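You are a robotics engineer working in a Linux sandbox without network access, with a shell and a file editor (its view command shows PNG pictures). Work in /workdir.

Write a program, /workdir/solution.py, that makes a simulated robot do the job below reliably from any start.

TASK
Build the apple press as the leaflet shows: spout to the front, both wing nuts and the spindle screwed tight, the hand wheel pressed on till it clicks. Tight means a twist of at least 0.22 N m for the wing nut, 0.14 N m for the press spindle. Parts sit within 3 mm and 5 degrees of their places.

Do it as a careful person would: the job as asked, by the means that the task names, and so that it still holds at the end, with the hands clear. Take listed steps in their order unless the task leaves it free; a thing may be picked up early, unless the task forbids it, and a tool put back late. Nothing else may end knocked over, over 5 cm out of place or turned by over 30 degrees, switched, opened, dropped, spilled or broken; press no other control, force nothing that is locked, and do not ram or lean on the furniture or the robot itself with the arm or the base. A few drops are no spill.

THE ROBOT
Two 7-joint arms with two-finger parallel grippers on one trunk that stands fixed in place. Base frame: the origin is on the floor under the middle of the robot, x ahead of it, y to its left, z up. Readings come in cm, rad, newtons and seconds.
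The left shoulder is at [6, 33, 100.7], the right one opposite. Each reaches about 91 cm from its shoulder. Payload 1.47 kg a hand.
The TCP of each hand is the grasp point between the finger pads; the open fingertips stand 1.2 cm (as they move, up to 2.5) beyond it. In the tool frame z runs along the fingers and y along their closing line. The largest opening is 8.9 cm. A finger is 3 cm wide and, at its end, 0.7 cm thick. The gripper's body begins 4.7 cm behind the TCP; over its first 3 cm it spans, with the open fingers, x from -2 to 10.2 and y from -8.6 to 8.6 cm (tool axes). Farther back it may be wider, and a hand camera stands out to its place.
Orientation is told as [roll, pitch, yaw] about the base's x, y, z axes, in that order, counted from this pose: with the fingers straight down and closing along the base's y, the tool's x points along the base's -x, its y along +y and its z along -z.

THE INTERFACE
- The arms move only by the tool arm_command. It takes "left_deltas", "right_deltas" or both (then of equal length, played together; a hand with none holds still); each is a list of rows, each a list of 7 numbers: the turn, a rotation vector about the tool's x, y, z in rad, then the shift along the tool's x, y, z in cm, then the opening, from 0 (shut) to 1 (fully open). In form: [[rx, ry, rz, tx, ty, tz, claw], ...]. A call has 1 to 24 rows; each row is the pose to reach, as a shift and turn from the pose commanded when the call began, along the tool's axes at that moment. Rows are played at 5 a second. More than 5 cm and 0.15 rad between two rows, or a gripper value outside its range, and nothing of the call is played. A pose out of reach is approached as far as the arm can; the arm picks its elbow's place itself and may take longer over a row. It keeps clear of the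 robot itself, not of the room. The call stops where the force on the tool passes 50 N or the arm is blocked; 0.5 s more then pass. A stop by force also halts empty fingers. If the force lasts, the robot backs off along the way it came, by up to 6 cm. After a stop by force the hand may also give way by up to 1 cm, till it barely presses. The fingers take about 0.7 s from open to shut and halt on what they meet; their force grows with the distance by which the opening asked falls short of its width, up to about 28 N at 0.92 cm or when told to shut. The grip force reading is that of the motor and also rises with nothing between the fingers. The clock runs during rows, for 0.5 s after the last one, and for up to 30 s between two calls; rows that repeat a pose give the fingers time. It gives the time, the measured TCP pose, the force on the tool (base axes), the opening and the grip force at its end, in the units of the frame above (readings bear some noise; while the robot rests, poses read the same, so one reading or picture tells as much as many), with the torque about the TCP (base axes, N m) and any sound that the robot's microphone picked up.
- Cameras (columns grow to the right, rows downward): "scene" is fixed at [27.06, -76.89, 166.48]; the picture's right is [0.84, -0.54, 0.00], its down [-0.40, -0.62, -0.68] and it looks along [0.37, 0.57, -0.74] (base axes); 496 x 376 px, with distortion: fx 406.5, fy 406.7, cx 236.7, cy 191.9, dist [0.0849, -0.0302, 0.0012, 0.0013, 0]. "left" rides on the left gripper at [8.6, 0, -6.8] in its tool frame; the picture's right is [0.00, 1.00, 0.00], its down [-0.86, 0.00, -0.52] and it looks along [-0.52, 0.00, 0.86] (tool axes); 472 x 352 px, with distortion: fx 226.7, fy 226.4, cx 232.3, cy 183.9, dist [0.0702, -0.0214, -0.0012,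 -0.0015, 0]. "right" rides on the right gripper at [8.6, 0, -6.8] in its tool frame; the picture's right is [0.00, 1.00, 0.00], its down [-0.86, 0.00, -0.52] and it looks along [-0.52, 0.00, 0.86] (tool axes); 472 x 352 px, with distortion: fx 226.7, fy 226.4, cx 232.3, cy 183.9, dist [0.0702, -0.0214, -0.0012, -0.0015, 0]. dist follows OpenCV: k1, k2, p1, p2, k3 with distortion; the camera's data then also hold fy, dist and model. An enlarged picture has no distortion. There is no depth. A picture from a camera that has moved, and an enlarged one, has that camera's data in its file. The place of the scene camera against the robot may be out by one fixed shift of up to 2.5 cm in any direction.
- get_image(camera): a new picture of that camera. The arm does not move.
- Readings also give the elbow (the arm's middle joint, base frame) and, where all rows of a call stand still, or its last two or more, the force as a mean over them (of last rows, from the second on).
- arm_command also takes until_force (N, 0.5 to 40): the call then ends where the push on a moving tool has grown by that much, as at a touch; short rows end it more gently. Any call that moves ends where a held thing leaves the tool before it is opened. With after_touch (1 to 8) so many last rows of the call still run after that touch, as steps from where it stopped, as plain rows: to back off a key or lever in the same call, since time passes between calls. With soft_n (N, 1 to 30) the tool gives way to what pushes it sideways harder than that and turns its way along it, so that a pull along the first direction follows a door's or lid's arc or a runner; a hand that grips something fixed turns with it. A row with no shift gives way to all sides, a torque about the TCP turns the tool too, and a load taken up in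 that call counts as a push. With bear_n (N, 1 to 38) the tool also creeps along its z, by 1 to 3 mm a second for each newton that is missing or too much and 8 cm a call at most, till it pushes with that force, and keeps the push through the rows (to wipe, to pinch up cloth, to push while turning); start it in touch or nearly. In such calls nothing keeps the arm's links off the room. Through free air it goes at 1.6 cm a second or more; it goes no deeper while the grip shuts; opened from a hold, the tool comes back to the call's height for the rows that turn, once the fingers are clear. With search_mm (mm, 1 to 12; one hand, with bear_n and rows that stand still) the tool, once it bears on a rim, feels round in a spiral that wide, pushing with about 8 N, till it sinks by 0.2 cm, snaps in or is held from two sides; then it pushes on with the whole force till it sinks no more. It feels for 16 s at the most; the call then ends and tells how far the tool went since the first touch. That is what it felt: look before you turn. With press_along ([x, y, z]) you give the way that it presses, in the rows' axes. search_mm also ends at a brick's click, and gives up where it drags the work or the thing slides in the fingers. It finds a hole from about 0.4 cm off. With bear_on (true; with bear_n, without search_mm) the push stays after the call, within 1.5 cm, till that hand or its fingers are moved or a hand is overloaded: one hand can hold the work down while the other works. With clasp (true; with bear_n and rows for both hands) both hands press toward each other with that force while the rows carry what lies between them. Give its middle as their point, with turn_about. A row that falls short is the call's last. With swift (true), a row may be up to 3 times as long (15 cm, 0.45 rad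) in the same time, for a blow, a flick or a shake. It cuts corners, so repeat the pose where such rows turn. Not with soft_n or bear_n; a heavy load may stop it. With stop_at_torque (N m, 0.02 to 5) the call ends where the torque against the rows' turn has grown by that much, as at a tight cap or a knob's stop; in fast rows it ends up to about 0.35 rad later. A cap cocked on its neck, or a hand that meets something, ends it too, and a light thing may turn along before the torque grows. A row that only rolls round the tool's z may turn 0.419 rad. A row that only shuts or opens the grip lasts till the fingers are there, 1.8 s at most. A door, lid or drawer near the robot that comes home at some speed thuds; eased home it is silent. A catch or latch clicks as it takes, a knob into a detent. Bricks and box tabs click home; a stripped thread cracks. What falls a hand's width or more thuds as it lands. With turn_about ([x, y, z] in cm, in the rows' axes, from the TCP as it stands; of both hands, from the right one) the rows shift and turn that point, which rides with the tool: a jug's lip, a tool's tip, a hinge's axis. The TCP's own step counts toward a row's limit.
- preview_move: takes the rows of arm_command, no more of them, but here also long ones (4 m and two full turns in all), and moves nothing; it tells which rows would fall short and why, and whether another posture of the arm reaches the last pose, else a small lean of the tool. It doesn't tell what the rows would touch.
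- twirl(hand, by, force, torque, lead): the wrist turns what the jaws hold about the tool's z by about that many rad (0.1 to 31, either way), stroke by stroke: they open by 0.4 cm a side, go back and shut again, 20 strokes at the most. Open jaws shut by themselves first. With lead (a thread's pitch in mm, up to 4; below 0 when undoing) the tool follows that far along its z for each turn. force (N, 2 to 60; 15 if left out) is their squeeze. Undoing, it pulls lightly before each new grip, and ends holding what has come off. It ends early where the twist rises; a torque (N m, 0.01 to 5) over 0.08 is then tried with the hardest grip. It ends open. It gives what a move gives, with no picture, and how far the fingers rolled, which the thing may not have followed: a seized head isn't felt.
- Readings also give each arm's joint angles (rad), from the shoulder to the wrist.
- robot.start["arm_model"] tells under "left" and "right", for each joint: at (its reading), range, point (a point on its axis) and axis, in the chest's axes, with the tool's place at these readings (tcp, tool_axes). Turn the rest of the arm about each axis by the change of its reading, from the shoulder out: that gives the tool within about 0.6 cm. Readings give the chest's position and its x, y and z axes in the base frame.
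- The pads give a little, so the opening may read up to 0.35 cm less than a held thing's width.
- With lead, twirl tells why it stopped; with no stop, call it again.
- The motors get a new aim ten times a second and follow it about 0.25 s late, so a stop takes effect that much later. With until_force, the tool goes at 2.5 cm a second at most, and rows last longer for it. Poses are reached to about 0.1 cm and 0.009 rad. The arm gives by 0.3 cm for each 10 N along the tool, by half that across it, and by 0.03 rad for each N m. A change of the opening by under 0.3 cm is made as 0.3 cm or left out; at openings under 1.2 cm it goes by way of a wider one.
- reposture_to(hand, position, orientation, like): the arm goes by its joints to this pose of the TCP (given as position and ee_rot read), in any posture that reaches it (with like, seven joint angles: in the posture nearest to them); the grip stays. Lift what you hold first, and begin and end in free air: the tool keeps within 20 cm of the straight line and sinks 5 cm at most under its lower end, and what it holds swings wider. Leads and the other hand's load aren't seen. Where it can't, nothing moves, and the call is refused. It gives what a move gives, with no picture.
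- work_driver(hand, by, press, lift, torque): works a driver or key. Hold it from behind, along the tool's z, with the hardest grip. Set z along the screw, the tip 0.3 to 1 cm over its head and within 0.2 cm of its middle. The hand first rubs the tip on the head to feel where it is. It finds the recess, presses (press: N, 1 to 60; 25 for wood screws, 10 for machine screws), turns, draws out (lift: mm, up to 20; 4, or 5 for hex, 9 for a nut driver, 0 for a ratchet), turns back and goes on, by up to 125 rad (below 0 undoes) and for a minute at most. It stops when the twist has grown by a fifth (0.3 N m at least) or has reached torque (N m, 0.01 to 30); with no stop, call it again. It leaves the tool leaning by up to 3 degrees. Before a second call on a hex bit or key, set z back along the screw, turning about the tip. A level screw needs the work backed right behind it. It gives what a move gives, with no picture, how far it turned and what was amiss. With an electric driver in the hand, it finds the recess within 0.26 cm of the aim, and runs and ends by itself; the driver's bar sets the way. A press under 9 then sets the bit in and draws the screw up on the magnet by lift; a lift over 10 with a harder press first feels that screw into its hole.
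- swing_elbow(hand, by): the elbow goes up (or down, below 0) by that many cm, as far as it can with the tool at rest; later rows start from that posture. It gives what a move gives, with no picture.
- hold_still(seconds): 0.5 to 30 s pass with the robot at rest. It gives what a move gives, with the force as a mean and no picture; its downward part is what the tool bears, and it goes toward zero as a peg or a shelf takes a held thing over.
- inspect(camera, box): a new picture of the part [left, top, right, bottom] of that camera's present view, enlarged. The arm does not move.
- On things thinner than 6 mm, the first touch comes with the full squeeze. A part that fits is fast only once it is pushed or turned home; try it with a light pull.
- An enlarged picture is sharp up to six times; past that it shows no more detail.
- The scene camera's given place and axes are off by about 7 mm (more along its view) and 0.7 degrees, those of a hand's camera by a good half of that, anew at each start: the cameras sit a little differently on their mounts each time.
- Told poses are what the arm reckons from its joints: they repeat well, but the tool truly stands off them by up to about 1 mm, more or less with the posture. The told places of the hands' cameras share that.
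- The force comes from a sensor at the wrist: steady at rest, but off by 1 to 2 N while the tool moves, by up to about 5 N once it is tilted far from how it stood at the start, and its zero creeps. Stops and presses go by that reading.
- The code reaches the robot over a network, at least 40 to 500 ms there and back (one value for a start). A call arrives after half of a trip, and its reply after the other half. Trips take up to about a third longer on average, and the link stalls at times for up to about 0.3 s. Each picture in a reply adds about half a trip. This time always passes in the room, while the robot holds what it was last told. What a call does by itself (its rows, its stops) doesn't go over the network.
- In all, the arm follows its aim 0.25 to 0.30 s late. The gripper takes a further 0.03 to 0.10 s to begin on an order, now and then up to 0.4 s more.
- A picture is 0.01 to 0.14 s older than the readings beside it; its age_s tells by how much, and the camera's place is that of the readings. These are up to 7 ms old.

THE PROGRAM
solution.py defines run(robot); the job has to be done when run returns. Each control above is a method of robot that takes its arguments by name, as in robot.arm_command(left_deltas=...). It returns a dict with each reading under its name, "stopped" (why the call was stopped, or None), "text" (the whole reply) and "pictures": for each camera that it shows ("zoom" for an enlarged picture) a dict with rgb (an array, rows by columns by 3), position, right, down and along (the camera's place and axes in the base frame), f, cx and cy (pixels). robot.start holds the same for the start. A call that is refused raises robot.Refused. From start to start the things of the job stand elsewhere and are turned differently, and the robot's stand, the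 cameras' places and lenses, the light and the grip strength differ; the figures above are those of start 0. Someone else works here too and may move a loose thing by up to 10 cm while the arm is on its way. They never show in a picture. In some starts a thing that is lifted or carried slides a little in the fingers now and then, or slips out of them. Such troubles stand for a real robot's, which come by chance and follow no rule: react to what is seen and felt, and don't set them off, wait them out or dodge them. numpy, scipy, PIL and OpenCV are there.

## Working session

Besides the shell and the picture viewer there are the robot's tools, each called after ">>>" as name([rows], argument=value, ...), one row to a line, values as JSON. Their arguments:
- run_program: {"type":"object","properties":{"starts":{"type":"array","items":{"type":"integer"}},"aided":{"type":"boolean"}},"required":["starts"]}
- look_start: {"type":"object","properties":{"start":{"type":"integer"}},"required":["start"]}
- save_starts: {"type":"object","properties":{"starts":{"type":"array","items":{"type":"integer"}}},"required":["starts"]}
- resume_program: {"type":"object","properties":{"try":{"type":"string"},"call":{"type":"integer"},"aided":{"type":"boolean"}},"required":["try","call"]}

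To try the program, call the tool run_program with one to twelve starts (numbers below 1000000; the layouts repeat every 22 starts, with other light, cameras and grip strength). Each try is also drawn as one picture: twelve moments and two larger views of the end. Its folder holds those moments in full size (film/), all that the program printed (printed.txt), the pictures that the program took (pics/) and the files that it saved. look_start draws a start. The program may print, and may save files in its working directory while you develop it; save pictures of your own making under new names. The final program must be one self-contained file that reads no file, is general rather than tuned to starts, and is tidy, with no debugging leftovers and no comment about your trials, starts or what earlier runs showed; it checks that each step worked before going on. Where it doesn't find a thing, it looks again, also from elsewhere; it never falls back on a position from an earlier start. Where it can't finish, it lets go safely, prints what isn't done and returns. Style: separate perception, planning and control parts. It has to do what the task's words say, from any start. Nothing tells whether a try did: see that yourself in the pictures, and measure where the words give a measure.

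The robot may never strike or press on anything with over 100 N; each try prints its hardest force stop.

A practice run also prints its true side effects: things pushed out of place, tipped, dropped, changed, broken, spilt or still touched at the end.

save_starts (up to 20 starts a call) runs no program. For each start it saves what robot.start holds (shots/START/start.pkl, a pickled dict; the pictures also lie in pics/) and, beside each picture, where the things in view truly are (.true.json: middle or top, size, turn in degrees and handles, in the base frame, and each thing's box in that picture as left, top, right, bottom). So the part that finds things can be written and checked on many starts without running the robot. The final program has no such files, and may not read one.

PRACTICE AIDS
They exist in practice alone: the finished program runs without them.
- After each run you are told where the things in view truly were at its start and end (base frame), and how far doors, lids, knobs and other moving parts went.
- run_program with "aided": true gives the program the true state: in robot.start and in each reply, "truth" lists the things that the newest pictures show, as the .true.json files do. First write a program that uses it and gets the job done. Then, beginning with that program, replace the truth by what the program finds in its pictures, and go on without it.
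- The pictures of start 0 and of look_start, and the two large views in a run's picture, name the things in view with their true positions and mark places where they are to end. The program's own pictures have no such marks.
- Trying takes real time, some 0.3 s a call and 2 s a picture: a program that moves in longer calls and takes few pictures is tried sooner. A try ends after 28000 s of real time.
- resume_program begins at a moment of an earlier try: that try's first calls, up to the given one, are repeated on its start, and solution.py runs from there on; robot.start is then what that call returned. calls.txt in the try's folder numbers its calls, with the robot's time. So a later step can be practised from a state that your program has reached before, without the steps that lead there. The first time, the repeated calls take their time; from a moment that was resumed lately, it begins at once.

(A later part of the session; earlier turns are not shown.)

```bash
cd /workdir && cat src/a_geometry.py src/b_parts.py
```

```text
"""Builds the apple press with two arms.

The file has five parts: geometry, the catalogue of parts, perception, planning and control.
Lengths are in cm, angles in rad, and poses are 4 x 4 matrices in the robot's base frame.
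"""
import collections
import contextlib
import functools
import itertools
from dataclasses import dataclass, field, replace

import cv2
import numpy as np
from scipy.spatial.transform import Rotation

# ======================================================================================
# Geometry
# ======================================================================================

PI = np.pi
DEG = PI / 180
EYE = np.eye(4)
UP = np.array([0.0, 0.0, 1.0])


def unit(v):
    v = np.asarray(v, float)
    return v / np.maximum(np.linalg.norm(v, axis=-1, keepdims=True), 1e-12)


def wrap(angle, period=2 * PI):
    return (angle + period / 2) % period - period / 2


def shift(x=0.0, y=0.0, z=0.0):
    pose = np.eye(4)
    pose[:3, 3] = x, y, z
    return pose


def turn(x=0.0, y=0.0, z=0.0):
    """The pose that turns by the rotation vector (x, y, z)."""
    pose = np.eye(4)
    pose[:3, :3] = cv2.Rodrigues(np.array([x, y, z], float))[0]
    return pose


def inv(pose):
    back = np.eye(4)
    back[:3, :3] = pose[:3, :3].T
    back[:3, 3] = -pose[:3, :3].T @ pose[:3, 3]
    return back


def apply(pose, points):
    return np.asarray(points, float) @ pose[:3, :3].T + pose[:3, 3]


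def rotvec(pose):
    return Rotation.from_matrix(pose[:3, :3]).as_rotvec()


def yaw_of(pose):
    return np.arctan2(pose[1, 0], pose[0, 0])


def tilt_of(pose):
    return np.arccos(np.clip(pose[2, 2], -1, 1))


def about(point, rotation):
    return shift(*point) @ rotation @ shift(*-np.asarray(point))


def gap(a, b):
    """Distance and angle between two poses."""
    step = inv(a) @ b
    return np.linalg.norm(step[:3, 3]), np.linalg.norm(rotvec(step))


def blend(a, b, share):
    step = inv(a) @ b
    return a @ shift(*share * step[:3, 3]) @ turn(*share * rotvec(step))


def spread(a, b, spacing):
    """Evenly spaced points between a and b, without the ends."""
    a, b = np.asarray(a, float), np.asarray(b, float)
    count = max(1, int(round(np.linalg.norm(b - a) / spacing)))
    return a + (b - a) * ((np.arange(count) + 0.5) / count)[:, None]


def thinned(rows, limit):
    return rows[np.linspace(0, len(rows) - 1, min(limit, len(rows))).astype(int)]


def rectangle(half_x, half_y, corner=0.0, facets=1):
    """Outline of a rectangle, anticlockwise, with its corners cut or rounded."""
    points = []
    for k, (sx, sy) in enumerate(((1, 1), (-1, 1), (-1, -1), (1, -1))):
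        for a in np.linspace(0, PI / 2, facets + 1 if corner else 1) + k * PI / 2:
            points.append((sx * (half_x - corner) + corner * np.cos(a), sy * (half_y - corner) + corner * np.sin(a)))
    return np.array(points)


def polygon(radius, sides):
    a = np.arange(sides) * 2 * PI / sides
    return radius * np.column_stack([np.cos(a), np.sin(a)])


def edge_rows(points, tangent, normal_a, normal_b, crease):
    """Edge samples as rows of: point, tangent, the two faces' normals, and 1 if it shows as a crease."""
    columns = [np.broadcast_to(c, points.shape) for c in (points, tangent, normal_a, normal_b)]
    return np.hstack(columns + [np.full((len(points), 1), float(crease))])


def moved_rows(pose, rows):
    """Rows that begin with a point and go on with directions, taken into another frame."""
    out = rows.copy()
    for k in range(0, rows.shape[1] - 2, 3):
        out[:, k:k + 3] = rows[:, k:k + 3] @ pose[:3, :3].T
    out[:, :3] += pose[:3, 3]
    return out


def line_mark(outline, z, spacing, at=EYE):
    """Edge samples of a closed outline that is drawn on, or sunk into, an upward face."""
    corners = np.column_stack([outline, np.full(len(outline), z)])
    rows = [edge_rows(spread(a, b, spacing), unit(b - a), UP, UP, True)
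            for a, b in zip(corners, np.roll(corners, -1, axis=0))]
    return moved_rows(at, np.vstack(rows))


def round_mark(radius, z, spacing, at=EYE):
    around = np.pad(polygon(1.0, max(20, int(2 * PI * radius / spacing))), ((0, 0), (0, 1)))
    return moved_rows(at, edge_rows(around * radius + UP * z, np.cross(UP, around), UP, UP, True))


class Solid:
    """A ring, a disc or a convex outline, drawn out along z from `low` to `high`."""

    def __init__(self, colour, low, high, radius=None, bore=0.0, outline=None, bevel=(0.0, 0.0), at=EYE):
        self.colour, self.low, self.high, self.bore, self.bevel = colour, low, high, bore, bevel
        self.at, self.back, self.round = at, inv(at), outline is None
        self.outline = polygon(radius, 72) if self.round else np.asarray(outline, float)
        sides = unit(np.roll(self.outline, -1, axis=0) - self.outline)
        self.normals = np.column_stack([sides[:, 1], -sides[:, 0]])
        self.offsets = (self.normals * self.outline).sum(1)
        self.radius = np.linalg.norm(self.outline, axis=1).max()
        self.middle = apply(at, (0, 0, (low + high) / 2))
        self.extent = np.hypot(self.radius, (high - low) / 2)
        self.corners = apply(at, [(*p, z) for p in thinned(self.outline, 24) for z in (low, high)])

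    def distance(self, points):
        """Signed distance of points that are given in the part's frame."""
        p = apply(self.back, points)
        if self.round:
            r = np.hypot(p[:, 0], p[:, 1])
            side = np.maximum(r - self.radius, self.bore - r) if self.bore else r - self.radius
        else:
            side = (p[:, :2] @ self.normals.T - self.offsets).max(1)
        end = np.maximum(self.low - p[:, 2], p[:, 2] - self.high)
        return np.where((side > 0) & (end > 0), np.hypot(side, end), np.maximum(side, end))

    def hides(self, points, eye, shrink):
        """Which of the lines from the points to the eye pass through the solid."""
        p = apply(self.back, points)
        d = apply(self.back, eye) - p
        dz = np.where(np.abs(d[:, 2]) < 1e-9, 1e-9, d[:, 2])
        ta, tb = (self.low + shrink - p[:, 2]) / dz, (self.high - shrink - p[:, 2]) / dz
        enter, leave = np.maximum(np.minimum(ta, tb), 0), np.minimum(np.maximum(ta, tb), 1)
        p, d = p[:, :2], d[:, :2]
        if self.round:
            nearest = np.clip(-(p * d).sum(1) / ((d * d).sum(1) + 1e-12), enter, np.maximum(enter, leave))
            r = [np.linalg.norm(p + t[:, None] * d, axis=1) for t in (nearest, enter, leave)]
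            through = r[0] < self.radius - shrink
            if self.bore:
                through &= np.maximum(r[1], r[2]) > self.bore + shrink
            return through & (enter < leave)
        rate = d @ self.normals.T
        rate[np.abs(rate) < 1e-9] = 1e-9
        t = (self.offsets - shrink - p @ self.normals.T) / rate
        enter = np.maximum(enter, np.where(rate < 0, t, -np.inf).max(1))
        return enter < np.minimum(leave, np.where(rate > 0, t, np.inf).min(1))

    def _walls(self):
        """The outline and, for a ring, the bore: (corners, outward normals of the sides, bevels)."""
        yield self.outline, self.normals, self.bevel
        if self.bore:
            yield self.outline * self.bore / self.radius, -self.normals, (0.0, 0.0)

    def edges(self, spacing):
        rows = []
        for corners, normals, (foot, top) in self._walls():
            corners, normals = (np.pad(a, ((0, 0), (0, 1))) for a in (corners, normals))
            skip = max(1, min(3, int(spacing / np.linalg.norm(corners[1] - corners[0])))) if self.round else 1
            for k, (a, b, n) in enumerate(zip(corners, np.roll(corners, -1, axis=0), normals)):
                upright = spread(a + UP * (self.low + foot), a + UP * (self.high - top), spacing)
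                rows.append(edge_rows(upright, UP, n, normals[k - 1], n @ normals[k - 1] < 0.5))
                if k % skip:
                    continue
                along, tangent = spread(a, b, spacing), unit(b - a)
                for z, out, bevel in ((self.low, -UP, foot), (self.high, UP, top)):
                    if bevel:
                        slope = unit(n + out)
                        rows.append(edge_rows(along + UP * z - out * bevel, tangent, n, slope, False))
                        rows.append(edge_rows(along + UP * z - n * bevel, tangent, slope, out, False))
                    else:
                        rows.append(edge_rows(along + UP * z, tangent, n, out, True))
        return moved_rows(self.at, np.vstack(rows))

    def skin(self, spacing):
        """Rows of (point, normal) that cover the surface."""
        rows = []
        levels = np.linspace(self.low, self.high, 2 + int((self.high - self.low) / spacing))
        for corners, normals, _ in self._walls():
            skip = max(1, min(9, int(spacing / np.linalg.norm(corners[1] - corners[0])))) if self.round else 1
            for a, b, n in list(zip(corners, np.roll(corners, -1, axis=0), normals))[::skip]:
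                for p in np.linspace(a, b, 1 + int(np.linalg.norm(b - a) / spacing), endpoint=False):
                    rows += [(*p, z, *n, 0) for z in levels]
        (x0, y0), (x1, y1) = self.outline.min(0), self.outline.max(0)
        grid = np.array([(x, y, self.low) for x in spread([x0], [x1], spacing)[:, 0]
                         for y in spread([y0], [y1], spacing)[:, 0]])
        grid = grid[self.distance(apply(self.at, grid)) < 1e-6]
        rows += [(x, y, z, 0, 0, up) for x, y, _ in grid for z, up in ((self.low, -1), (self.high, 1))]
        return moved_rows(self.at, np.array(rows))


def block(colour, x, y, z, at=EYE):
    """A box between the given pairs of bounds."""
    outline = rectangle(abs(x[1] - x[0]) / 2, abs(y[1] - y[0]) / 2)
    return Solid(colour, min(z), max(z), outline=outline, at=at @ shift(np.mean(x), np.mean(y)))


class Shape:
    """A rigid thing made of solids, with the edges that a camera can see on it."""

    def __init__(self, solids, spacing, marks=(), drawn=None):
        self.solids, self.spacing = solids, spacing
        drawn = solids if drawn is None else drawn
        self.edges = np.vstack([np.zeros((0, 13))] + [s.edges(spacing) for s in drawn] + list(marks))
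        skins = [s.skin(min(2 * spacing, max(0.5, s.extent / 3))) for s in solids]
        colours = np.concatenate([[s.colour] * len(k) for s, k in zip(solids, skins)])
        skin = np.vstack(skins)
        outside = self.distance(skin[:, :3]) > -0.05
        self.skin, self.colours = skin[outside], colours[outside]
        self.points = self.skin[:, :3]
        self.middle = (self.points.min(0) + self.points.max(0)) / 2
        self.half = self.points.max(0) - self.middle + 0.1
        self.extent = np.linalg.norm(self.points - self.middle, axis=1).max()

    def distance(self, points):
        return np.min([s.distance(points) for s in self.solids], axis=0)

    def hides(self, points, eye, shrink=0.02):
        hidden = np.zeros(len(points), bool)
        for solid in self.solids:
            hidden |= solid.hides(points, eye, max(solid.bevel) * 0.6 + shrink)
        return hidden


# ======================================================================================
# Catalogue: the parts of the press and the hand
# ======================================================================================

POST_X, POST_TOP, ROD_TOP, BASE_TOP = 10.76, 9.5, 17.9, 1.29
PAN_FLOOR, DISC_FACE, DISC_TOP, SLOT_RADIUS, SLOT_FLOOR = 0.4, 1.8, 3.2, 4.9, 0.6
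STAVE_LENGTH, SPACER_LENGTH, BEAM_TOP, BUSH_TOP = 7.5, 4.0, 2.4, 3.2
THREAD_LENGTH, COLLAR_TOP, PIN_TOP, HOLDER_FLOOR = 5.1, 6.7, 8.08, 0.8
HOOP_RECESS, HUB_TOP = 1.4, 2.6
BEAM_LEVEL, NUT_SLIDE, SPINDLE_SLIDE, SNAP_DEPTH = POST_TOP + SPACER_LENGTH, 1.25, 4.1, 0.12
FLIP = turn(x=PI)


@dataclass
class Site:
    """A place where the jaws can close on a part: across the y of `at`, coming along its -z or askew of it.

    The fingertips reach one of the `depths` beyond it; askew, the pads may stand off sideways by `offsets`.
    """
    at: np.ndarray
    width: float
    depths: tuple
    cost: float = 0.0
    askew: float = 90 * DEG
    offsets: tuple = (0, 0.5, 0.95)


@dataclass
class Kind:
    """A kind of thing.

    `stances` are the ways it can rest on the table, each with the range of yaws that change its outline much;
    `spins` are turns about its own axis that show only in details, and `twins` are turns that leave it the same.
    """
    name: str
    shape: Shape
    colour: str
    stances: list
    twins: list = field(default_factory=lambda: [EYE])
    sites: list = field(default_factory=list)
    count: int = 1
    spins: list = field(default_factory=list)

    @property
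    def steady(self):
        """The stances in which it may be set down for a while, each with the range of yaws that differ."""
        return {"pan": [(EYE, 2 * PI)], "hoop": [(EYE, PI)], "disc": [(EYE, PI / 4)], "plate": self.stances[:1],
                "spacer": self.stances[:1], "stave": self.stances[:1]}.get(self.name, self.stances)


def turns(count, flips=False):
    return [turn(z=2 * PI * k / count) @ flip for k in range(count) for flip in ([EYE, flips] if flips is not False else [EYE])]


def spins(period, step=3):
    return [turn(z=a * DEG) for a in np.arange(0, period, step)]


def on_side(height, lean=0.0):
    return shift(z=height) @ turn(x=PI / 2 - lean)


def base_kind():
    solids = [Solid("green", 0, BASE_TOP, outline=rectangle(13, 9.5, 1.95, 5), bevel=(0, 0.15))]
    for side in (-1, 1):
        post = shift(side * POST_X)
        solids += [Solid("green", BASE_TOP, 1.9, 1.19, bevel=(0, 0.3), at=post),
                   Solid("steel", BASE_TOP, POST_TOP, 0.9, at=post), Solid("steel", POST_TOP, ROD_TOP, 0.37, at=post)]
        solids += [Solid("green", BASE_TOP, 2.47, 0.46, bevel=(0, 0.3), at=shift(side * x, y))
                   for x, y in ((1.48, -8.4), (6.98, 4.9))]
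    label = line_mark(rectangle(3.0, 1.13), BASE_TOP, 0.2, shift(8.54, -7.84))
    sites = [Site(shift(side * POST_X, 0, POST_TOP - 1.2) @ spin, 1.8, (1.4,), 0.0, 45 * DEG, (0,))
             for side in (-1, 1) for spin in turns(24)[:12]]
    return Kind("base", Shape(solids, 0.4, [label]), "green", [(EYE, PI)], sites=sites, spins=turns(2))


def pan_kind():
    solids = [Solid("white", 0, 2.19, 8.0, 7.69), Solid("blue", 2.19, 2.4, 8.0, 7.69),
              Solid("white", PAN_FLOOR, 1.38, 0.8, bevel=(0, 0.2)),
              Solid("white", 7.9, 11.2, 0.6, at=shift(z=0.84) @ turn(x=PI / 2))]
    shape = Shape(solids + [Solid("white", 0, PAN_FLOOR, 7.9)], 0.4, drawn=solids)
    sites = [Site(shift(z=0.85) @ spin, 1.6, (0.4, 0.25, 0.1), askew=45 * DEG) for spin in turns(12)[:6]]
    sites += [Site(spin @ shift(0, 7.77, 1.5), 0.47, (1.0, 0.5), 4.0, 45 * DEG) for spin in turns(12)]
    return Kind("pan", shape, "blue", [(EYE, 0)], sites=sites, spins=spins(360))


def slot(k):
    return turn(z=k * PI / 4) @ shift(0, SLOT_RADIUS, SLOT_FLOOR)


def disc_kind():
    solids = [Solid("wood", 0, DISC_FACE, 6.3, bevel=(0, 0.08)), Solid("wood", DISC_FACE, DISC_TOP, 1.58, bevel=(0, 0.1))]
    slots = [line_mark(rectangle(1.62, 0.42), DISC_FACE - SLOT_FLOOR, 0.25, slot(k)) for k in range(8)]
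    sites = [Site(shift(z=2.55) @ turn(z=k * PI / 12), 3.16, (0.6, 0.35), askew=45 * DEG) for k in range(3)]
    return Kind("disc", Shape(solids, 0.3, slots), "wood", [(EYE, 0)], turns(8), sites, spins=spins(45))


def stave_kind():
    shape = Shape([Solid("wood", 0, STAVE_LENGTH, outline=rectangle(1.6, 0.4, 0.1), bevel=(0.1, 0.1))], 0.2)
    sites = [Site(shift(z=6.3), 0.8, (1.0, 0.5)),
             Site(shift(z=6.4) @ turn(z=PI / 2), 3.2, (0.9, 0.4, 0.1), 0.8, offsets=(0, 0.5, -0.8, -1.2))]
    stances = [(on_side(0.4), PI), (on_side(1.6) @ turn(z=PI / 2), PI), (EYE, PI)]
    return Kind("stave", shape, "wood", stances, turns(2, about((0, 0, STAVE_LENGTH / 2), FLIP)), sites, 8)


def hoop_kind():
    wall, flange = Solid("red", 0, 1.62, 6.02, 5.8), Solid("red", HOOP_RECESS, 1.62, 6.0, 4.7)
    lugs = [Solid("red", 0.2, 1.4, outline=rectangle(0.8, 1.05, 0.1), bevel=(0.08, 0.08), at=spin @ shift(0, 6.75)) for spin in turns(2)]
    opening = flange.edges(0.3)
    opening = opening[(np.hypot(opening[:, 0], opening[:, 1]) < 5) & (opening[:, 12] > 0)]
    shape = Shape([wall, flange] + lugs, 0.3, [opening], [Solid("red", 0, 1.62, 6.02)] + lugs)
    sites = [Site(shift(0, y, 1.0) @ turn(z=PI / 2), 1.6, (0.8, 0.5, 0.25), 0.5, 50 * DEG) for y in (7.1, 7.7)]
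    sites += [Site(turn(z=a * DEG) @ shift(0, 5.34, 1.0), 1.45, (0.8, 0.4), 3.0, 50 * DEG) for a in range(30, 151, 15)]
    return Kind("hoop", shape, "red", [(EYE, 0)], turns(2), sites, spins=spins(180))


def plate_kind():
    solids = [Solid("wood", 0, 1.18, 4.35, bevel=(0.1, 0.1)), Solid("wood", 1.18, 6.1, 1.59, bevel=(0, 0.2)),
              Solid("steel", 6.1, 6.2, 1.04)]
    return Kind("plate", Shape(solids, 0.25), "wood", [(EYE, 0), (on_side(3.92, 29.5 * DEG) @ shift(z=-0.3), 2 * PI)],
                turns(24), [Site(shift(z=4.8), 3.18, (1.3, 0.7))])


def spacer_kind():
    ends = [round_mark(0.54, 0, 0.15, at) for at in (shift(z=SPACER_LENGTH), FLIP)]
    shape = Shape([Solid("brass", 0, SPACER_LENGTH, 1.09)], 0.15, ends)
    return Kind("spacer", shape, "brass", [(EYE, 0), (on_side(1.09), PI)],
                turns(24, about((0, 0, SPACER_LENGTH / 2), FLIP)),
                [Site(shift(z=3.0), 2.18, (1.0, 0.5), offsets=(0, 0.5, -0.7))], 2)


def beam_kind():
    solids = [block("green", (-12.6, 12.6), (-1.7, 1.7), (0, BEAM_TOP)), Solid("brass", BEAM_TOP, BUSH_TOP, 1.4)]
    marks = [round_mark(0.65, BUSH_TOP, 0.2)]
    marks += [round_mark(r, BEAM_TOP, 0.2, shift(side * POST_X)) for side in (-1, 1) for r in (0.7, 0.41)]
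    return Kind("beam", Shape(solids, 0.35, marks), "green", [(EYE, PI)], turns(2),
                [Site(shift(z=1.5), 3.4, (1.2, 0.7), askew=40 * DEG)])


def nut_kind():
    wing = [(0.8, 0.27), (1.95, 0.77), (2.25, 1.87), (1.72, 2.24), (0.8, 1.37)]
    solids = [Solid("steel", 0, 1.32, 0.9, 0.52)]
    solids += [Solid("steel", -0.17, 0.17, outline=wing, at=spin @ turn(x=PI / 2)) for spin in turns(2)]
    sites = [Site(shift(z=1.87) @ turn(z=PI / 2), 4.5, (1.2, 0.7, 0.5, 0.35), offsets=(0, 0.5, -0.5, -0.7, -0.9))]
    return Kind("nut", Shape(solids, 0.1), "steel", [(EYE, PI), (on_side(0.9), 2 * PI)], turns(2), sites, 2)


def spindle_kind():
    solids = [Solid("steel", 0, THREAD_LENGTH, 0.56, bevel=(0.1, 0)),
              Solid("steel", THREAD_LENGTH, COLLAR_TOP, outline=polygon(1.4, 12), at=turn(z=PI / 12)),
              Solid("steel", COLLAR_TOP, PIN_TOP, 0.49, bevel=(0, 0.15))]
    sites = [Site(shift(z=COLLAR_TOP - 0.8), 2.7, (0.9, 0.5), offsets=(0, 0.5, -0.5, -0.9)),
             Site(shift(z=PIN_TOP - 0.6), 0.98, (0.5,), 1.5, offsets=(0, 1.2)),
             Site(shift(z=THREAD_LENGTH - 1.7), 1.16, (0.5,), 2.0, offsets=(0, -0.9))]
    return Kind("spindle", Shape(solids, 0.15), "steel", [(on_side(0.55, 9 * DEG), 2 * PI)], turns(12), sites, spins=spins(30, 5))


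def wheel_kind():
    solids = [Solid("red", 0, 1.0, 4.57, 3.77, bevel=(0.23, 0.23)), Solid("red", 0, HUB_TOP, 1.3, bevel=(0, 0.23))]
    solids += [Solid("red", 1.2, 3.9, 0.3, at=spin @ shift(z=0.55) @ turn(y=PI / 2)) for spin in turns(5)]
    sites = [Site(shift(z=1.8) @ turn(z=k * 14.4 * DEG), 2.6, (0.7, 0.4), askew=45 * DEG) for k in range(5)]
    return Kind("wheel", Shape(solids, 0.25), "red", [(EYE, 0)], turns(5), sites, spins=spins(72, 4))


def rack_slots(rack):
    return [rack @ shift(4.6 * (i - 1.5), y, 0.6) for i in range(4) for y in (-3.2, 3.2)]


KINDS = {kind.name: kind for kind in (
    base_kind(), beam_kind(), pan_kind(), disc_kind(), hoop_kind(), wheel_kind(), plate_kind(),
    Kind("rack", Shape([block("brown", (-9.5, 9.5), (-5, 5), (0, 1.8))], 0.4), "brown", [(EYE, PI)], turns(2)),
    stave_kind(),
    Kind("holder", Shape([Solid("brown", 0, 2.8, 2.2)], 0.2, [round_mark(0.65, 2.8, 0.2)]), "brown", [(EYE, 0)]),
    spacer_kind(), spindle_kind(), nut_kind())}

FULL_OPENING = 8.88
CAMERA_MOUNT = shift(8.63, 0, -6.8) @ turn(y=-31.25 * DEG) @ turn(z=PI / 2)


def fingertip(opening):
    """How far the fingertips stand beyond the TCP; the linkage carries them forward as it shuts."""
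    return np.sqrt(5.5 ** 2 - (opening / 2 - 0.893) ** 2) - 2.97


@functools.lru_cache(None)
def finger_outline(opening):
    """The two fingers as the hand's camera sees them, in the tool frame."""
    tip, solids = fingertip(opening) - 0.04, []
    for side in turns(2):
        at = side @ shift(0, opening / 2, tip) @ turn(x=-PI / 2)
        solids += [Solid("black", 0, 0.23, outline=rectangle(1.51, 1.876, 0.284, 3) + (0, 1.95), bevel=(0.05, 0), at=at),
                   Solid("black", 0.23, 0.705, outline=rectangle(1.584, 1.95, 0.334, 3) + (0, 1.95), at=at),
                   Solid("black", 0.705, 1.36, outline=rectangle(0.857, 2, 0.686, 4) + (0, 2.8), at=at)]
    shape = Shape(solids, 0.12)
    shape.edges = shape.edges[shape.edges[:, 2] > tip - 2.9]
    shape.edges[:, 12] = 0
    return shape


@functools.lru_cache(None)
def finger_screen(opening):
    """Blocks that cover all that the fingers hide in the hand's picture, in the tool frame."""
    tip, y, solids = fingertip(opening), opening / 2, []
    for side in turns(2):
        solids += [block("black", (-1.65, 1.65), (y - 0.03, y + 0.8), (tip - 4.0, tip + 0.05), side),
                   block("black", (-0.95, 0.95), (y, y + 1.45), (tip - 4.0, tip - 0.7), side),
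                   block("black", (-1.6, 1.6), (y - 0.1, y + 2.0), (tip - 6.0, tip - 3.8), side),
                   block("black", (-1.6, 1.6), (0.5 * y - 0.3, y + 5.0), (tip - 9.0, tip - 4.8), side)]
    return Shape(solids, 3.0, drawn=[])


@functools.lru_cache(None)
def hand_balls(opening):
    """Balls (x, y, z, radius) that cover the hand, in the tool frame; those on the pads have no radius."""
    tip, y = fingertip(opening), opening / 2
    pad = [(x, tip - d) for x in np.linspace(-1.55, 1.55, 6) for d in np.arange(0, 4, 0.62)]
    pad = [(0.92 * x, z - 0.1) if abs(x) > 1.5 and z == tip else (x, z) for x, z in pad]
    half = [(x, y + out, z, 0) for x, z in pad for out in (0, 0.7)]
    half += [(x, y + 1.36, tip - d, 0) for x in (-0.7, 0, 0.7) for d in np.arange(1.0, 4.2, 0.6)]
    knuckle, elbow = np.array([y + 1.1, tip - 4.7]), np.array([0.8 * y + 4.3, tip - 6.7 - 0.25 * y])
    links = np.vstack([np.linspace(knuckle, elbow, 7), np.linspace(elbow, (4.5, -8.5), 4)])
    half += [(x, *p, 0.75) for p in links for x in (-0.4, 0.4)]
    half += [(x, *p, 0.7) for p in np.linspace(knuckle, (1.8, -5.2), 5) for x in (-0.8, 0.8)]
    half += [(x * (1.2 + 0.16 * d), side * (4.1 - 0.06 * d), -5.7 - d, 1.0) for d in np.arange(0, 10, 1.5)
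             for x, side in ((-1, 0.15), (-1, 0.5), (-1, 0.9), (0, 1), (1, 0.9), (1, 0.5), (1, 0.15), (0, 0.3))]
    half = np.array(half)
    rest = [(9.2, 0, -8.1, 2.0), (-4.4, 0, -11.9, 2.6), (0, 0, -17, 4.4), (0, 0, -21, 4.4), (0, 0, -24.5, 4.6)]
    rest += [(*p, 1.0) for p in np.linspace((8, 0, -9), (3, 0, -12.2), 5)]
    return np.vstack([half, half * (1, -1, 1, 1), rest])
```

```bash
cd /workdir && cat src/c_fitting.py
```

```text
# ======================================================================================
# Perception: fitting shapes to pictures
# ======================================================================================

TABLE_GREY = 150.0


def ramp(value, zero, one):
    return np.clip((value - zero) / (one - zero), 0, 1)


class View:
    """An undistorted picture, the true pose of its camera and the things that ride in front of it."""

    def __init__(self, picture, pose, riders=(), balance=1.0, distance=48.0):
        self.rgb = np.asarray(picture["rgb"], np.float32) * np.float32(balance)
        self.f, self.centre = picture["f"], np.array([picture["cx"], picture["cy"]])
        self.size = np.array(self.rgb.shape[1::-1])
        self.riders, self.scale = list(riders), distance / self.f
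        self.place(pose)
        self._smooth, self._flow, self._tints = {}, {}, {}

    def place(self, pose):
        self.pose, self.back, self.eye = pose, inv(pose), pose[:3, 3]

    def project(self, points):
        p = apply(self.back, points)
        return self.centre + self.f * p[..., :2] / np.maximum(p[..., 2:], 1e-3)

    def covers(self, points, border=4):
        pixels = self.project(points)
        return (pixels > border).all(-1) & (pixels < self.size - 1 - border).all(-1)

    def pixel_size(self, point):
        return max(apply(self.back, point)[2], 1.0) / self.f

    def on_level(self, pixels, z):
        """Where the pixels' lines of sight meet the height z."""
        rays = np.concatenate([(pixels - self.centre) / self.f, np.ones_like(pixels[..., :1])], -1)
        rays = rays @ self.pose[:3, :3].T
        return self.eye + rays * (z - self.eye[2]) / np.minimum(rays[..., 2:], -1e-3)

    def smooth(self, blur):
        blur = max(0.8, round(2 * blur) / 2)
        if blur not in self._smooth:
            self._smooth[blur] = cv2.GaussianBlur(self.rgb, (0, 0), blur)
        return self._smooth[blur]

    def blurred(self, image, length, least=0.7):
        return cv2.GaussianBlur(image, (0, 0), max(least, length / self.scale))

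    def grown(self, image, length):
        """The picture with its bright parts grown, or shrunk, by a length in cm."""
        width = 1 + 2 * int(min(abs(length) / self.scale + 0.5, 20))
        return (cv2.dilate if length > 0 else cv2.erode)(image, np.ones((width, width), np.uint8))

    def flow(self, blur):
        """Per pixel, the doubled direction of the colour gradient: length 1 at an edge, 0 on a plain face."""
        blur = max(1.0, round(2 * blur) / 2)
        if blur not in self._flow:
            image = self.smooth(max(0.8, 0.5 * blur))
            dx, dy = (cv2.Sobel(image, cv2.CV_32F, *order, scale=0.125) for order in ((1, 0), (0, 1)))
            xx, yy, xy = (dx * dx).sum(2), (dy * dy).sum(2), (dx * dy).sum(2)
            faint = (4.0 / max(1.0, 0.5 * blur)) ** 2
            flow = np.dstack([xx - yy, 2 * xy]) / (xx + yy + faint)[..., None]
            self._flow[blur] = cv2.GaussianBlur(flow, (0, 0), 0.5 * blur)
        return self._flow[blur]

    def tint(self, colour):
        """Per pixel, from 0 to 1, how much it looks like a material."""
        if not self._tints:
            logs = np.log(self.smooth(1.0) / TABLE_GREY + 0.03)
            red, yellow, light = logs[..., 0] - logs[..., 1], logs[..., 1] - logs[..., 2], logs.mean(2)
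            grey = ramp(np.hypot(red, yellow), 0.2, 0.1)
            plain = np.log(self.rgb.mean(2) + 12)
            busy = self.blurred(np.abs(self.blurred(plain, 0.05) - self.blurred(plain, 0.14, 1.4)), 0.12)
            self._tints = {
                "table": grey * ramp(light, -0.9, -0.6),
                "blue": ramp(yellow, -0.06, -0.16),
                "steel": grey * ramp(busy - np.percentile(busy, 35), 0.005, 0.022),
                "green": ramp(red, -0.08, -0.2),
                "red": ramp(red, 0.25, 0.45) * ramp(red - 2 * yellow, 0, 0.25),
                "brown": ramp(red, 0.12, 0.25) * ramp(light, -0.1, -0.35) * ramp(yellow - red, 0.2, 0.0),
                "wood": ramp(yellow, 0.08, 0.17) * ramp(yellow, 0.75, 0.55) * ramp(red, -0.05, 0.03) * ramp(light, -0.8, -0.5),
                "brass": ramp(yellow, 0.2, 0.4) * ramp(yellow - red, 0.1, 0.25)}
        return self._tints[colour]

    def in_sight(self, shape, pose, local, others):
        """Which of a shape's own points lie in the picture and are hidden by nothing."""
        points = apply(pose, local)
        seen = self.covers(points)
        seen[seen] = ~shape.hides(local[seen], apply(inv(pose), self.eye))
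        middle = apply(pose, shape.middle) - self.eye
        for other, at in itertools.chain(self.riders, others):
            to_other = apply(at, other.middle) - self.eye
            along = np.clip(to_other @ middle / (middle @ middle), 0, 1)
            if seen.any() and np.linalg.norm(to_other - along * middle) < other.extent + along * shape.extent:
                back = inv(at)
                seen[seen] = ~other.hides(apply(back, points[seen]), apply(back, self.eye))
        return seen

    def contour(self, shape, pose, others=(), limit=2000):
        """The visible outline and creases of a shape: points and tangents in the base frame."""
        rows = shape.edges
        sight = apply(inv(pose), self.eye) - rows[:, :3]
        a, b = (sight * rows[:, 6:9]).sum(1) > 0, (sight * rows[:, 9:12]).sum(1) > 0
        rows = thinned(rows[(a ^ b) | (a & (rows[:, 12] > 0))], limit)
        rows = moved_rows(pose, rows[self.in_sight(shape, pose, rows[:, :3], others), :6])
        return rows[:, :3], rows[:, 3:]

    def faces(self, kind, pose, others=(), limit=200):
        """Points on the visible faces of a part that have its main colour."""
        shape = kind.shape
        facing = (unit(apply(inv(pose), self.eye) - shape.points) * shape.skin[:, 3:]).sum(1) > 0.25
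        local = thinned(shape.points[facing & (shape.colours == kind.colour)], limit)
        return apply(pose, local[self.in_sight(shape, pose, local, others)])

    def silhouettes(self, bodies):
        """1 where the picture shows one of the bodies, else 0."""
        mask = np.zeros(self.size[::-1], np.uint8)
        for shape, pose in bodies:
            for solid in shape.solids:
                corners = apply(pose, solid.corners)
                if apply(self.back, corners)[:, 2].min() > 2:
                    pixels = np.clip(self.project(corners), -4000, 4000).round().astype(np.int32)
                    cv2.fillConvexPoly(mask, cv2.convexHull(pixels), 1)
        return mask

    def surround(self, shape, pose, distance, limit=48):
        """Points that lie a distance outside a shape's outline in the picture."""
        lines, _ = cv2.findContours(self.grown(self.silhouettes([(shape, pose)]), distance), cv2.RETR_EXTERNAL,
                                    cv2.CHAIN_APPROX_NONE)
        pixels = thinned(np.vstack([np.zeros((0, 2))] + [line[:, 0] for line in lines]), limit)
        depth = apply(self.back @ pose, shape.middle)[2]
        return apply(self.pose, depth * np.column_stack([(pixels - self.centre) / self.f, np.ones(len(pixels))]))

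    def across(self, points, tangents):
        """Pixels of contour points and the unit normals of the contour there."""
        pixels = self.project(points)
        along = unit(self.project(points + 0.01 * tangents) - pixels)
        return pixels, along[:, ::-1] * (-1, 1)

    def nearest_edges(self, pixels, normals, reach):
        """Offset along each normal to the best edge within `reach` pixels, and that edge's strength (0 to 1)."""
        step = max(0.6, reach / 8)
        offsets = step * np.arange(-10, 11)
        image, along = self.smooth(0.6 * step), normals[:, ::-1] * (1, -1)
        line = pixels[:, None] + offsets[:, None] * normals[:, None]
        strips = [sample(image, line + side * max(1.5, step) * along[:, None]) for side in (-1, 0, 1)]
        profile = sum(strips) / 3
        slope = np.linalg.norm(profile[:, 2:] - profile[:, :-2], axis=2)
        askew = np.linalg.norm(strips[2] - strips[0], axis=2)[:, 2:-2] * step / max(1.5, step)
        left, mid, right = slope[:, :-2], slope[:, 1:-1], slope[:, 2:]
        strength = mid / (mid + 8.0 + 2 * askew) * ((mid >= left) & (mid > right))
        best = np.argmax(strength * np.sqrt(np.sqrt(mid)) * np.exp(-(offsets[2:-2] / reach) ** 2), axis=1)
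        pick = np.arange(len(pixels)), best
        fine = 0.5 * (left[pick] - right[pick]) / np.minimum(left[pick] - 2 * mid[pick] + right[pick], -1e-6)
        return offsets[2:-2][best] + step * np.clip(fine, -0.5, 0.5), strength[pick]

    def measure(self, shape, pose, reach, others, centre):
        """Per contour point: its miss (cm), its weight, and the miss's change with a small shift and turn."""
        points, tangents = self.contour(shape, pose, others)
        if len(points) < 3:
            return np.zeros(0), np.zeros(0), np.zeros((0, 6))
        pixels, normals = self.across(points, tangents)
        pixel = self.pixel_size(points.mean(0))
        offset, strength = self.nearest_edges(pixels, normals, max(2.0, reach / pixel))
        p = apply(self.back, points)
        plane = np.column_stack([normals, -(normals * p[:, :2]).sum(1) / p[:, 2]]) @ self.pose[:3, :3].T
        return offset * p[:, 2] / self.f, strength, np.hstack([plane, np.cross(points - centre, plane)])


def sample(image, pixels):
    """The picture's values at pixels that are given in an array of any shape."""
    flat = np.asarray(pixels, np.float32).reshape(-1, 2)
    sheet = np.pad(flat, ((0, 256 - len(flat) % 256), (0, 0))).reshape(-1, 256, 2)
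    values = cv2.remap(image, sheet, None, cv2.INTER_LINEAR, borderMode=cv2.BORDER_REPLICATE)
    return values.reshape((-1,) + image.shape[2:])[:len(flat)].reshape(pixels.shape[:-1] + image.shape[2:])


@dataclass
class Fit:
    pose: np.ndarray
    support: float
    count: int

    @property
    def evidence(self):
        return (self.support - 0.3) * self.count


def freedom(shifts, turns, axes=EYE):
    """How far a pose may be off: spreads of shift (cm) and turn (rad) along the axes of a frame."""
    spreads = np.zeros((6, 6))
    spreads[:3, :3], spreads[3:, 3:] = axes[:3, :3] * shifts, axes[:3, :3] * turns
    return spreads


ON_LEVEL = freedom((1, 1, 0), (0, 0, 0.3))
NEAR_LEVEL = freedom((1, 1, 0.05), (0, 0, 0.01))
AS_LEFT = freedom((1, 1, 0), (0, 0, 0.03))
ON_AXIS = freedom((0.04, 0.04, 0.5), (0, 0, 0.3))


def reaches(first, last=0.06):
    return np.geomspace(max(first, last), last, 4 + int(2.5 * np.log2(max(first, last) / last)))


def weigh(miss, strength, reach, pixel):
    scale = max(0.5 * reach, 0.7 * pixel)
    return strength ** 2 / (1 + (miss / scale) ** 2) ** 2 / (4 * scale) ** 2


def fit(views, shape, pose, spreads=ON_LEVEL, reach=0.4, others=(), centre=None):
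    """Moves a pose, as far as `spreads` allows, till the shape's contour lies on the pictures' edges."""
    anchor = shape.middle if centre is None else centre
    total = np.zeros(6)
    for window in reaches(reach):
        middle = apply(pose, anchor)
        normal, pull = np.eye(6), -total
        for view in views:
            miss, strength, change = view.measure(shape, pose, window, others, middle)
            weight, change = weigh(miss, strength, window, view.pixel_size(middle)), change @ spreads
            normal += change.T @ (change * weight[:, None])
            pull += change.T @ (weight * miss)
        step = np.linalg.solve(normal, pull)
        total += step
        move = spreads @ step
        pose = shift(*move[:3]) @ about(middle, turn(*move[3:])) @ pose
    return Fit(pose, *support(views, shape, pose, others))


def support(views, shape, pose, others=()):
    """The share of the visible contour that lies on an edge, and the number of its points."""
    hits, middle = [np.zeros(0)], apply(pose, shape.middle)
    for view in views:
        miss, strength, _ = view.measure(shape, pose, 0.08, others, middle)
        tolerance = max(0.06, view.pixel_size(middle))
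        hits.append(np.clip(2.5 * strength - 0.5, 0, 1) * np.exp(-(miss / tolerance) ** 4))
    hits = np.concatenate(hits)
    return hits.sum() / max(len(hits), 12), len(hits)


def sweep(view, shape, pose, offsets, step, others=(), limit=150):
    """Per shift of a pose and per contour point, from -1 to 1, how well it follows an edge of the picture."""
    points, tangents = view.contour(shape, pose, others, limit)
    if len(points) < 8:
        return np.zeros((len(offsets), 1))
    _, normals = view.across(points, tangents)
    doubled = np.column_stack([normals[:, 0] ** 2 - normals[:, 1] ** 2, 2 * normals[:, 0] * normals[:, 1]])
    flow = view.flow(min(8.0, 0.8 * step / view.pixel_size(points.mean(0))))
    pixels = view.project(points + offsets[:, None])
    return (sample(flow, pixels) * doubled).sum(2) * ((pixels > 0) & (pixels < view.size)).all(2)


def lattice(step, *halves):
    axes = [step * np.arange(-int(half / step), int(half / step) + 1) for half in halves]
    return np.stack(np.meshgrid(*axes, indexing="ij"), -1).reshape(-1, len(halves))


def finger_views(shots):
    """Pictures of a hand's own fingers, given as (picture, opening), as (view, tool pose, shape)."""
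    return [(View(picture, CAMERA_MOUNT), EYE, finger_outline(round(opening, 2))) for picture, opening in shots]


def rough_mount(fingers):
    offsets = lattice(0.1, 1.3, 1.3, 1.3)
    scores = sum(sweep(view, shape, EYE, offsets, 0.1, limit=90).mean(1) for view, _, shape in fingers)
    return shift(*-offsets[np.argmax(scores)]) @ CAMERA_MOUNT


def adjust_mount(mount, fingers, sights=(), pose=EYE):
    """Refines the camera's pose on the hand, and with it the pose of a thing that was seen from several sides.

    `fingers` and `sights` are (view, tool pose, shape); the fingers' shape stands still in the tool frame.
    """
    spreads = np.zeros((12, 12))
    spreads[:6, :6], spreads[6:, 6:] = freedom((2, 2, 2), (0.05, 0.05, 0.05)), freedom((3, 3, 3), (0.003, 0.003, 1))
    total = np.zeros(12)
    for window in np.geomspace(0.15, 0.03, 14):
        normal, pull = np.eye(12), -total
        for k, (view, tool, shape) in enumerate(list(fingers) + list(sights)):
            own = k < len(fingers)
            at, reach = (EYE, window) if own else (pose, 3 * window)
            view.place(tool @ mount)
            miss, strength, change = view.measure(shape, at, reach, (), at[:3, 3])
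            about_tool = change[:, 3:] + np.cross(at[:3, 3] - tool[:3, 3], change[:, :3])
            change = np.hstack([-change[:, :3] @ tool[:3, :3], -about_tool @ tool[:3, :3], change * (not own)]) @ spreads
            weight = weigh(miss, strength, reach, view.pixel_size(at[:3, 3]))
            normal += change.T @ (change * weight[:, None])
            pull += change.T @ (weight * miss)
        step = np.linalg.solve(normal, pull)
        total += step
        move = spreads @ step
        mount = shift(*move[:3]) @ turn(*move[3:6]) @ mount
        pose = shift(*move[6:9]) @ about(pose[:3, 3], turn(*move[9:])) @ pose
    return mount, pose, min(support([view], shape, EYE)[0] for view, _, shape in fingers)
```

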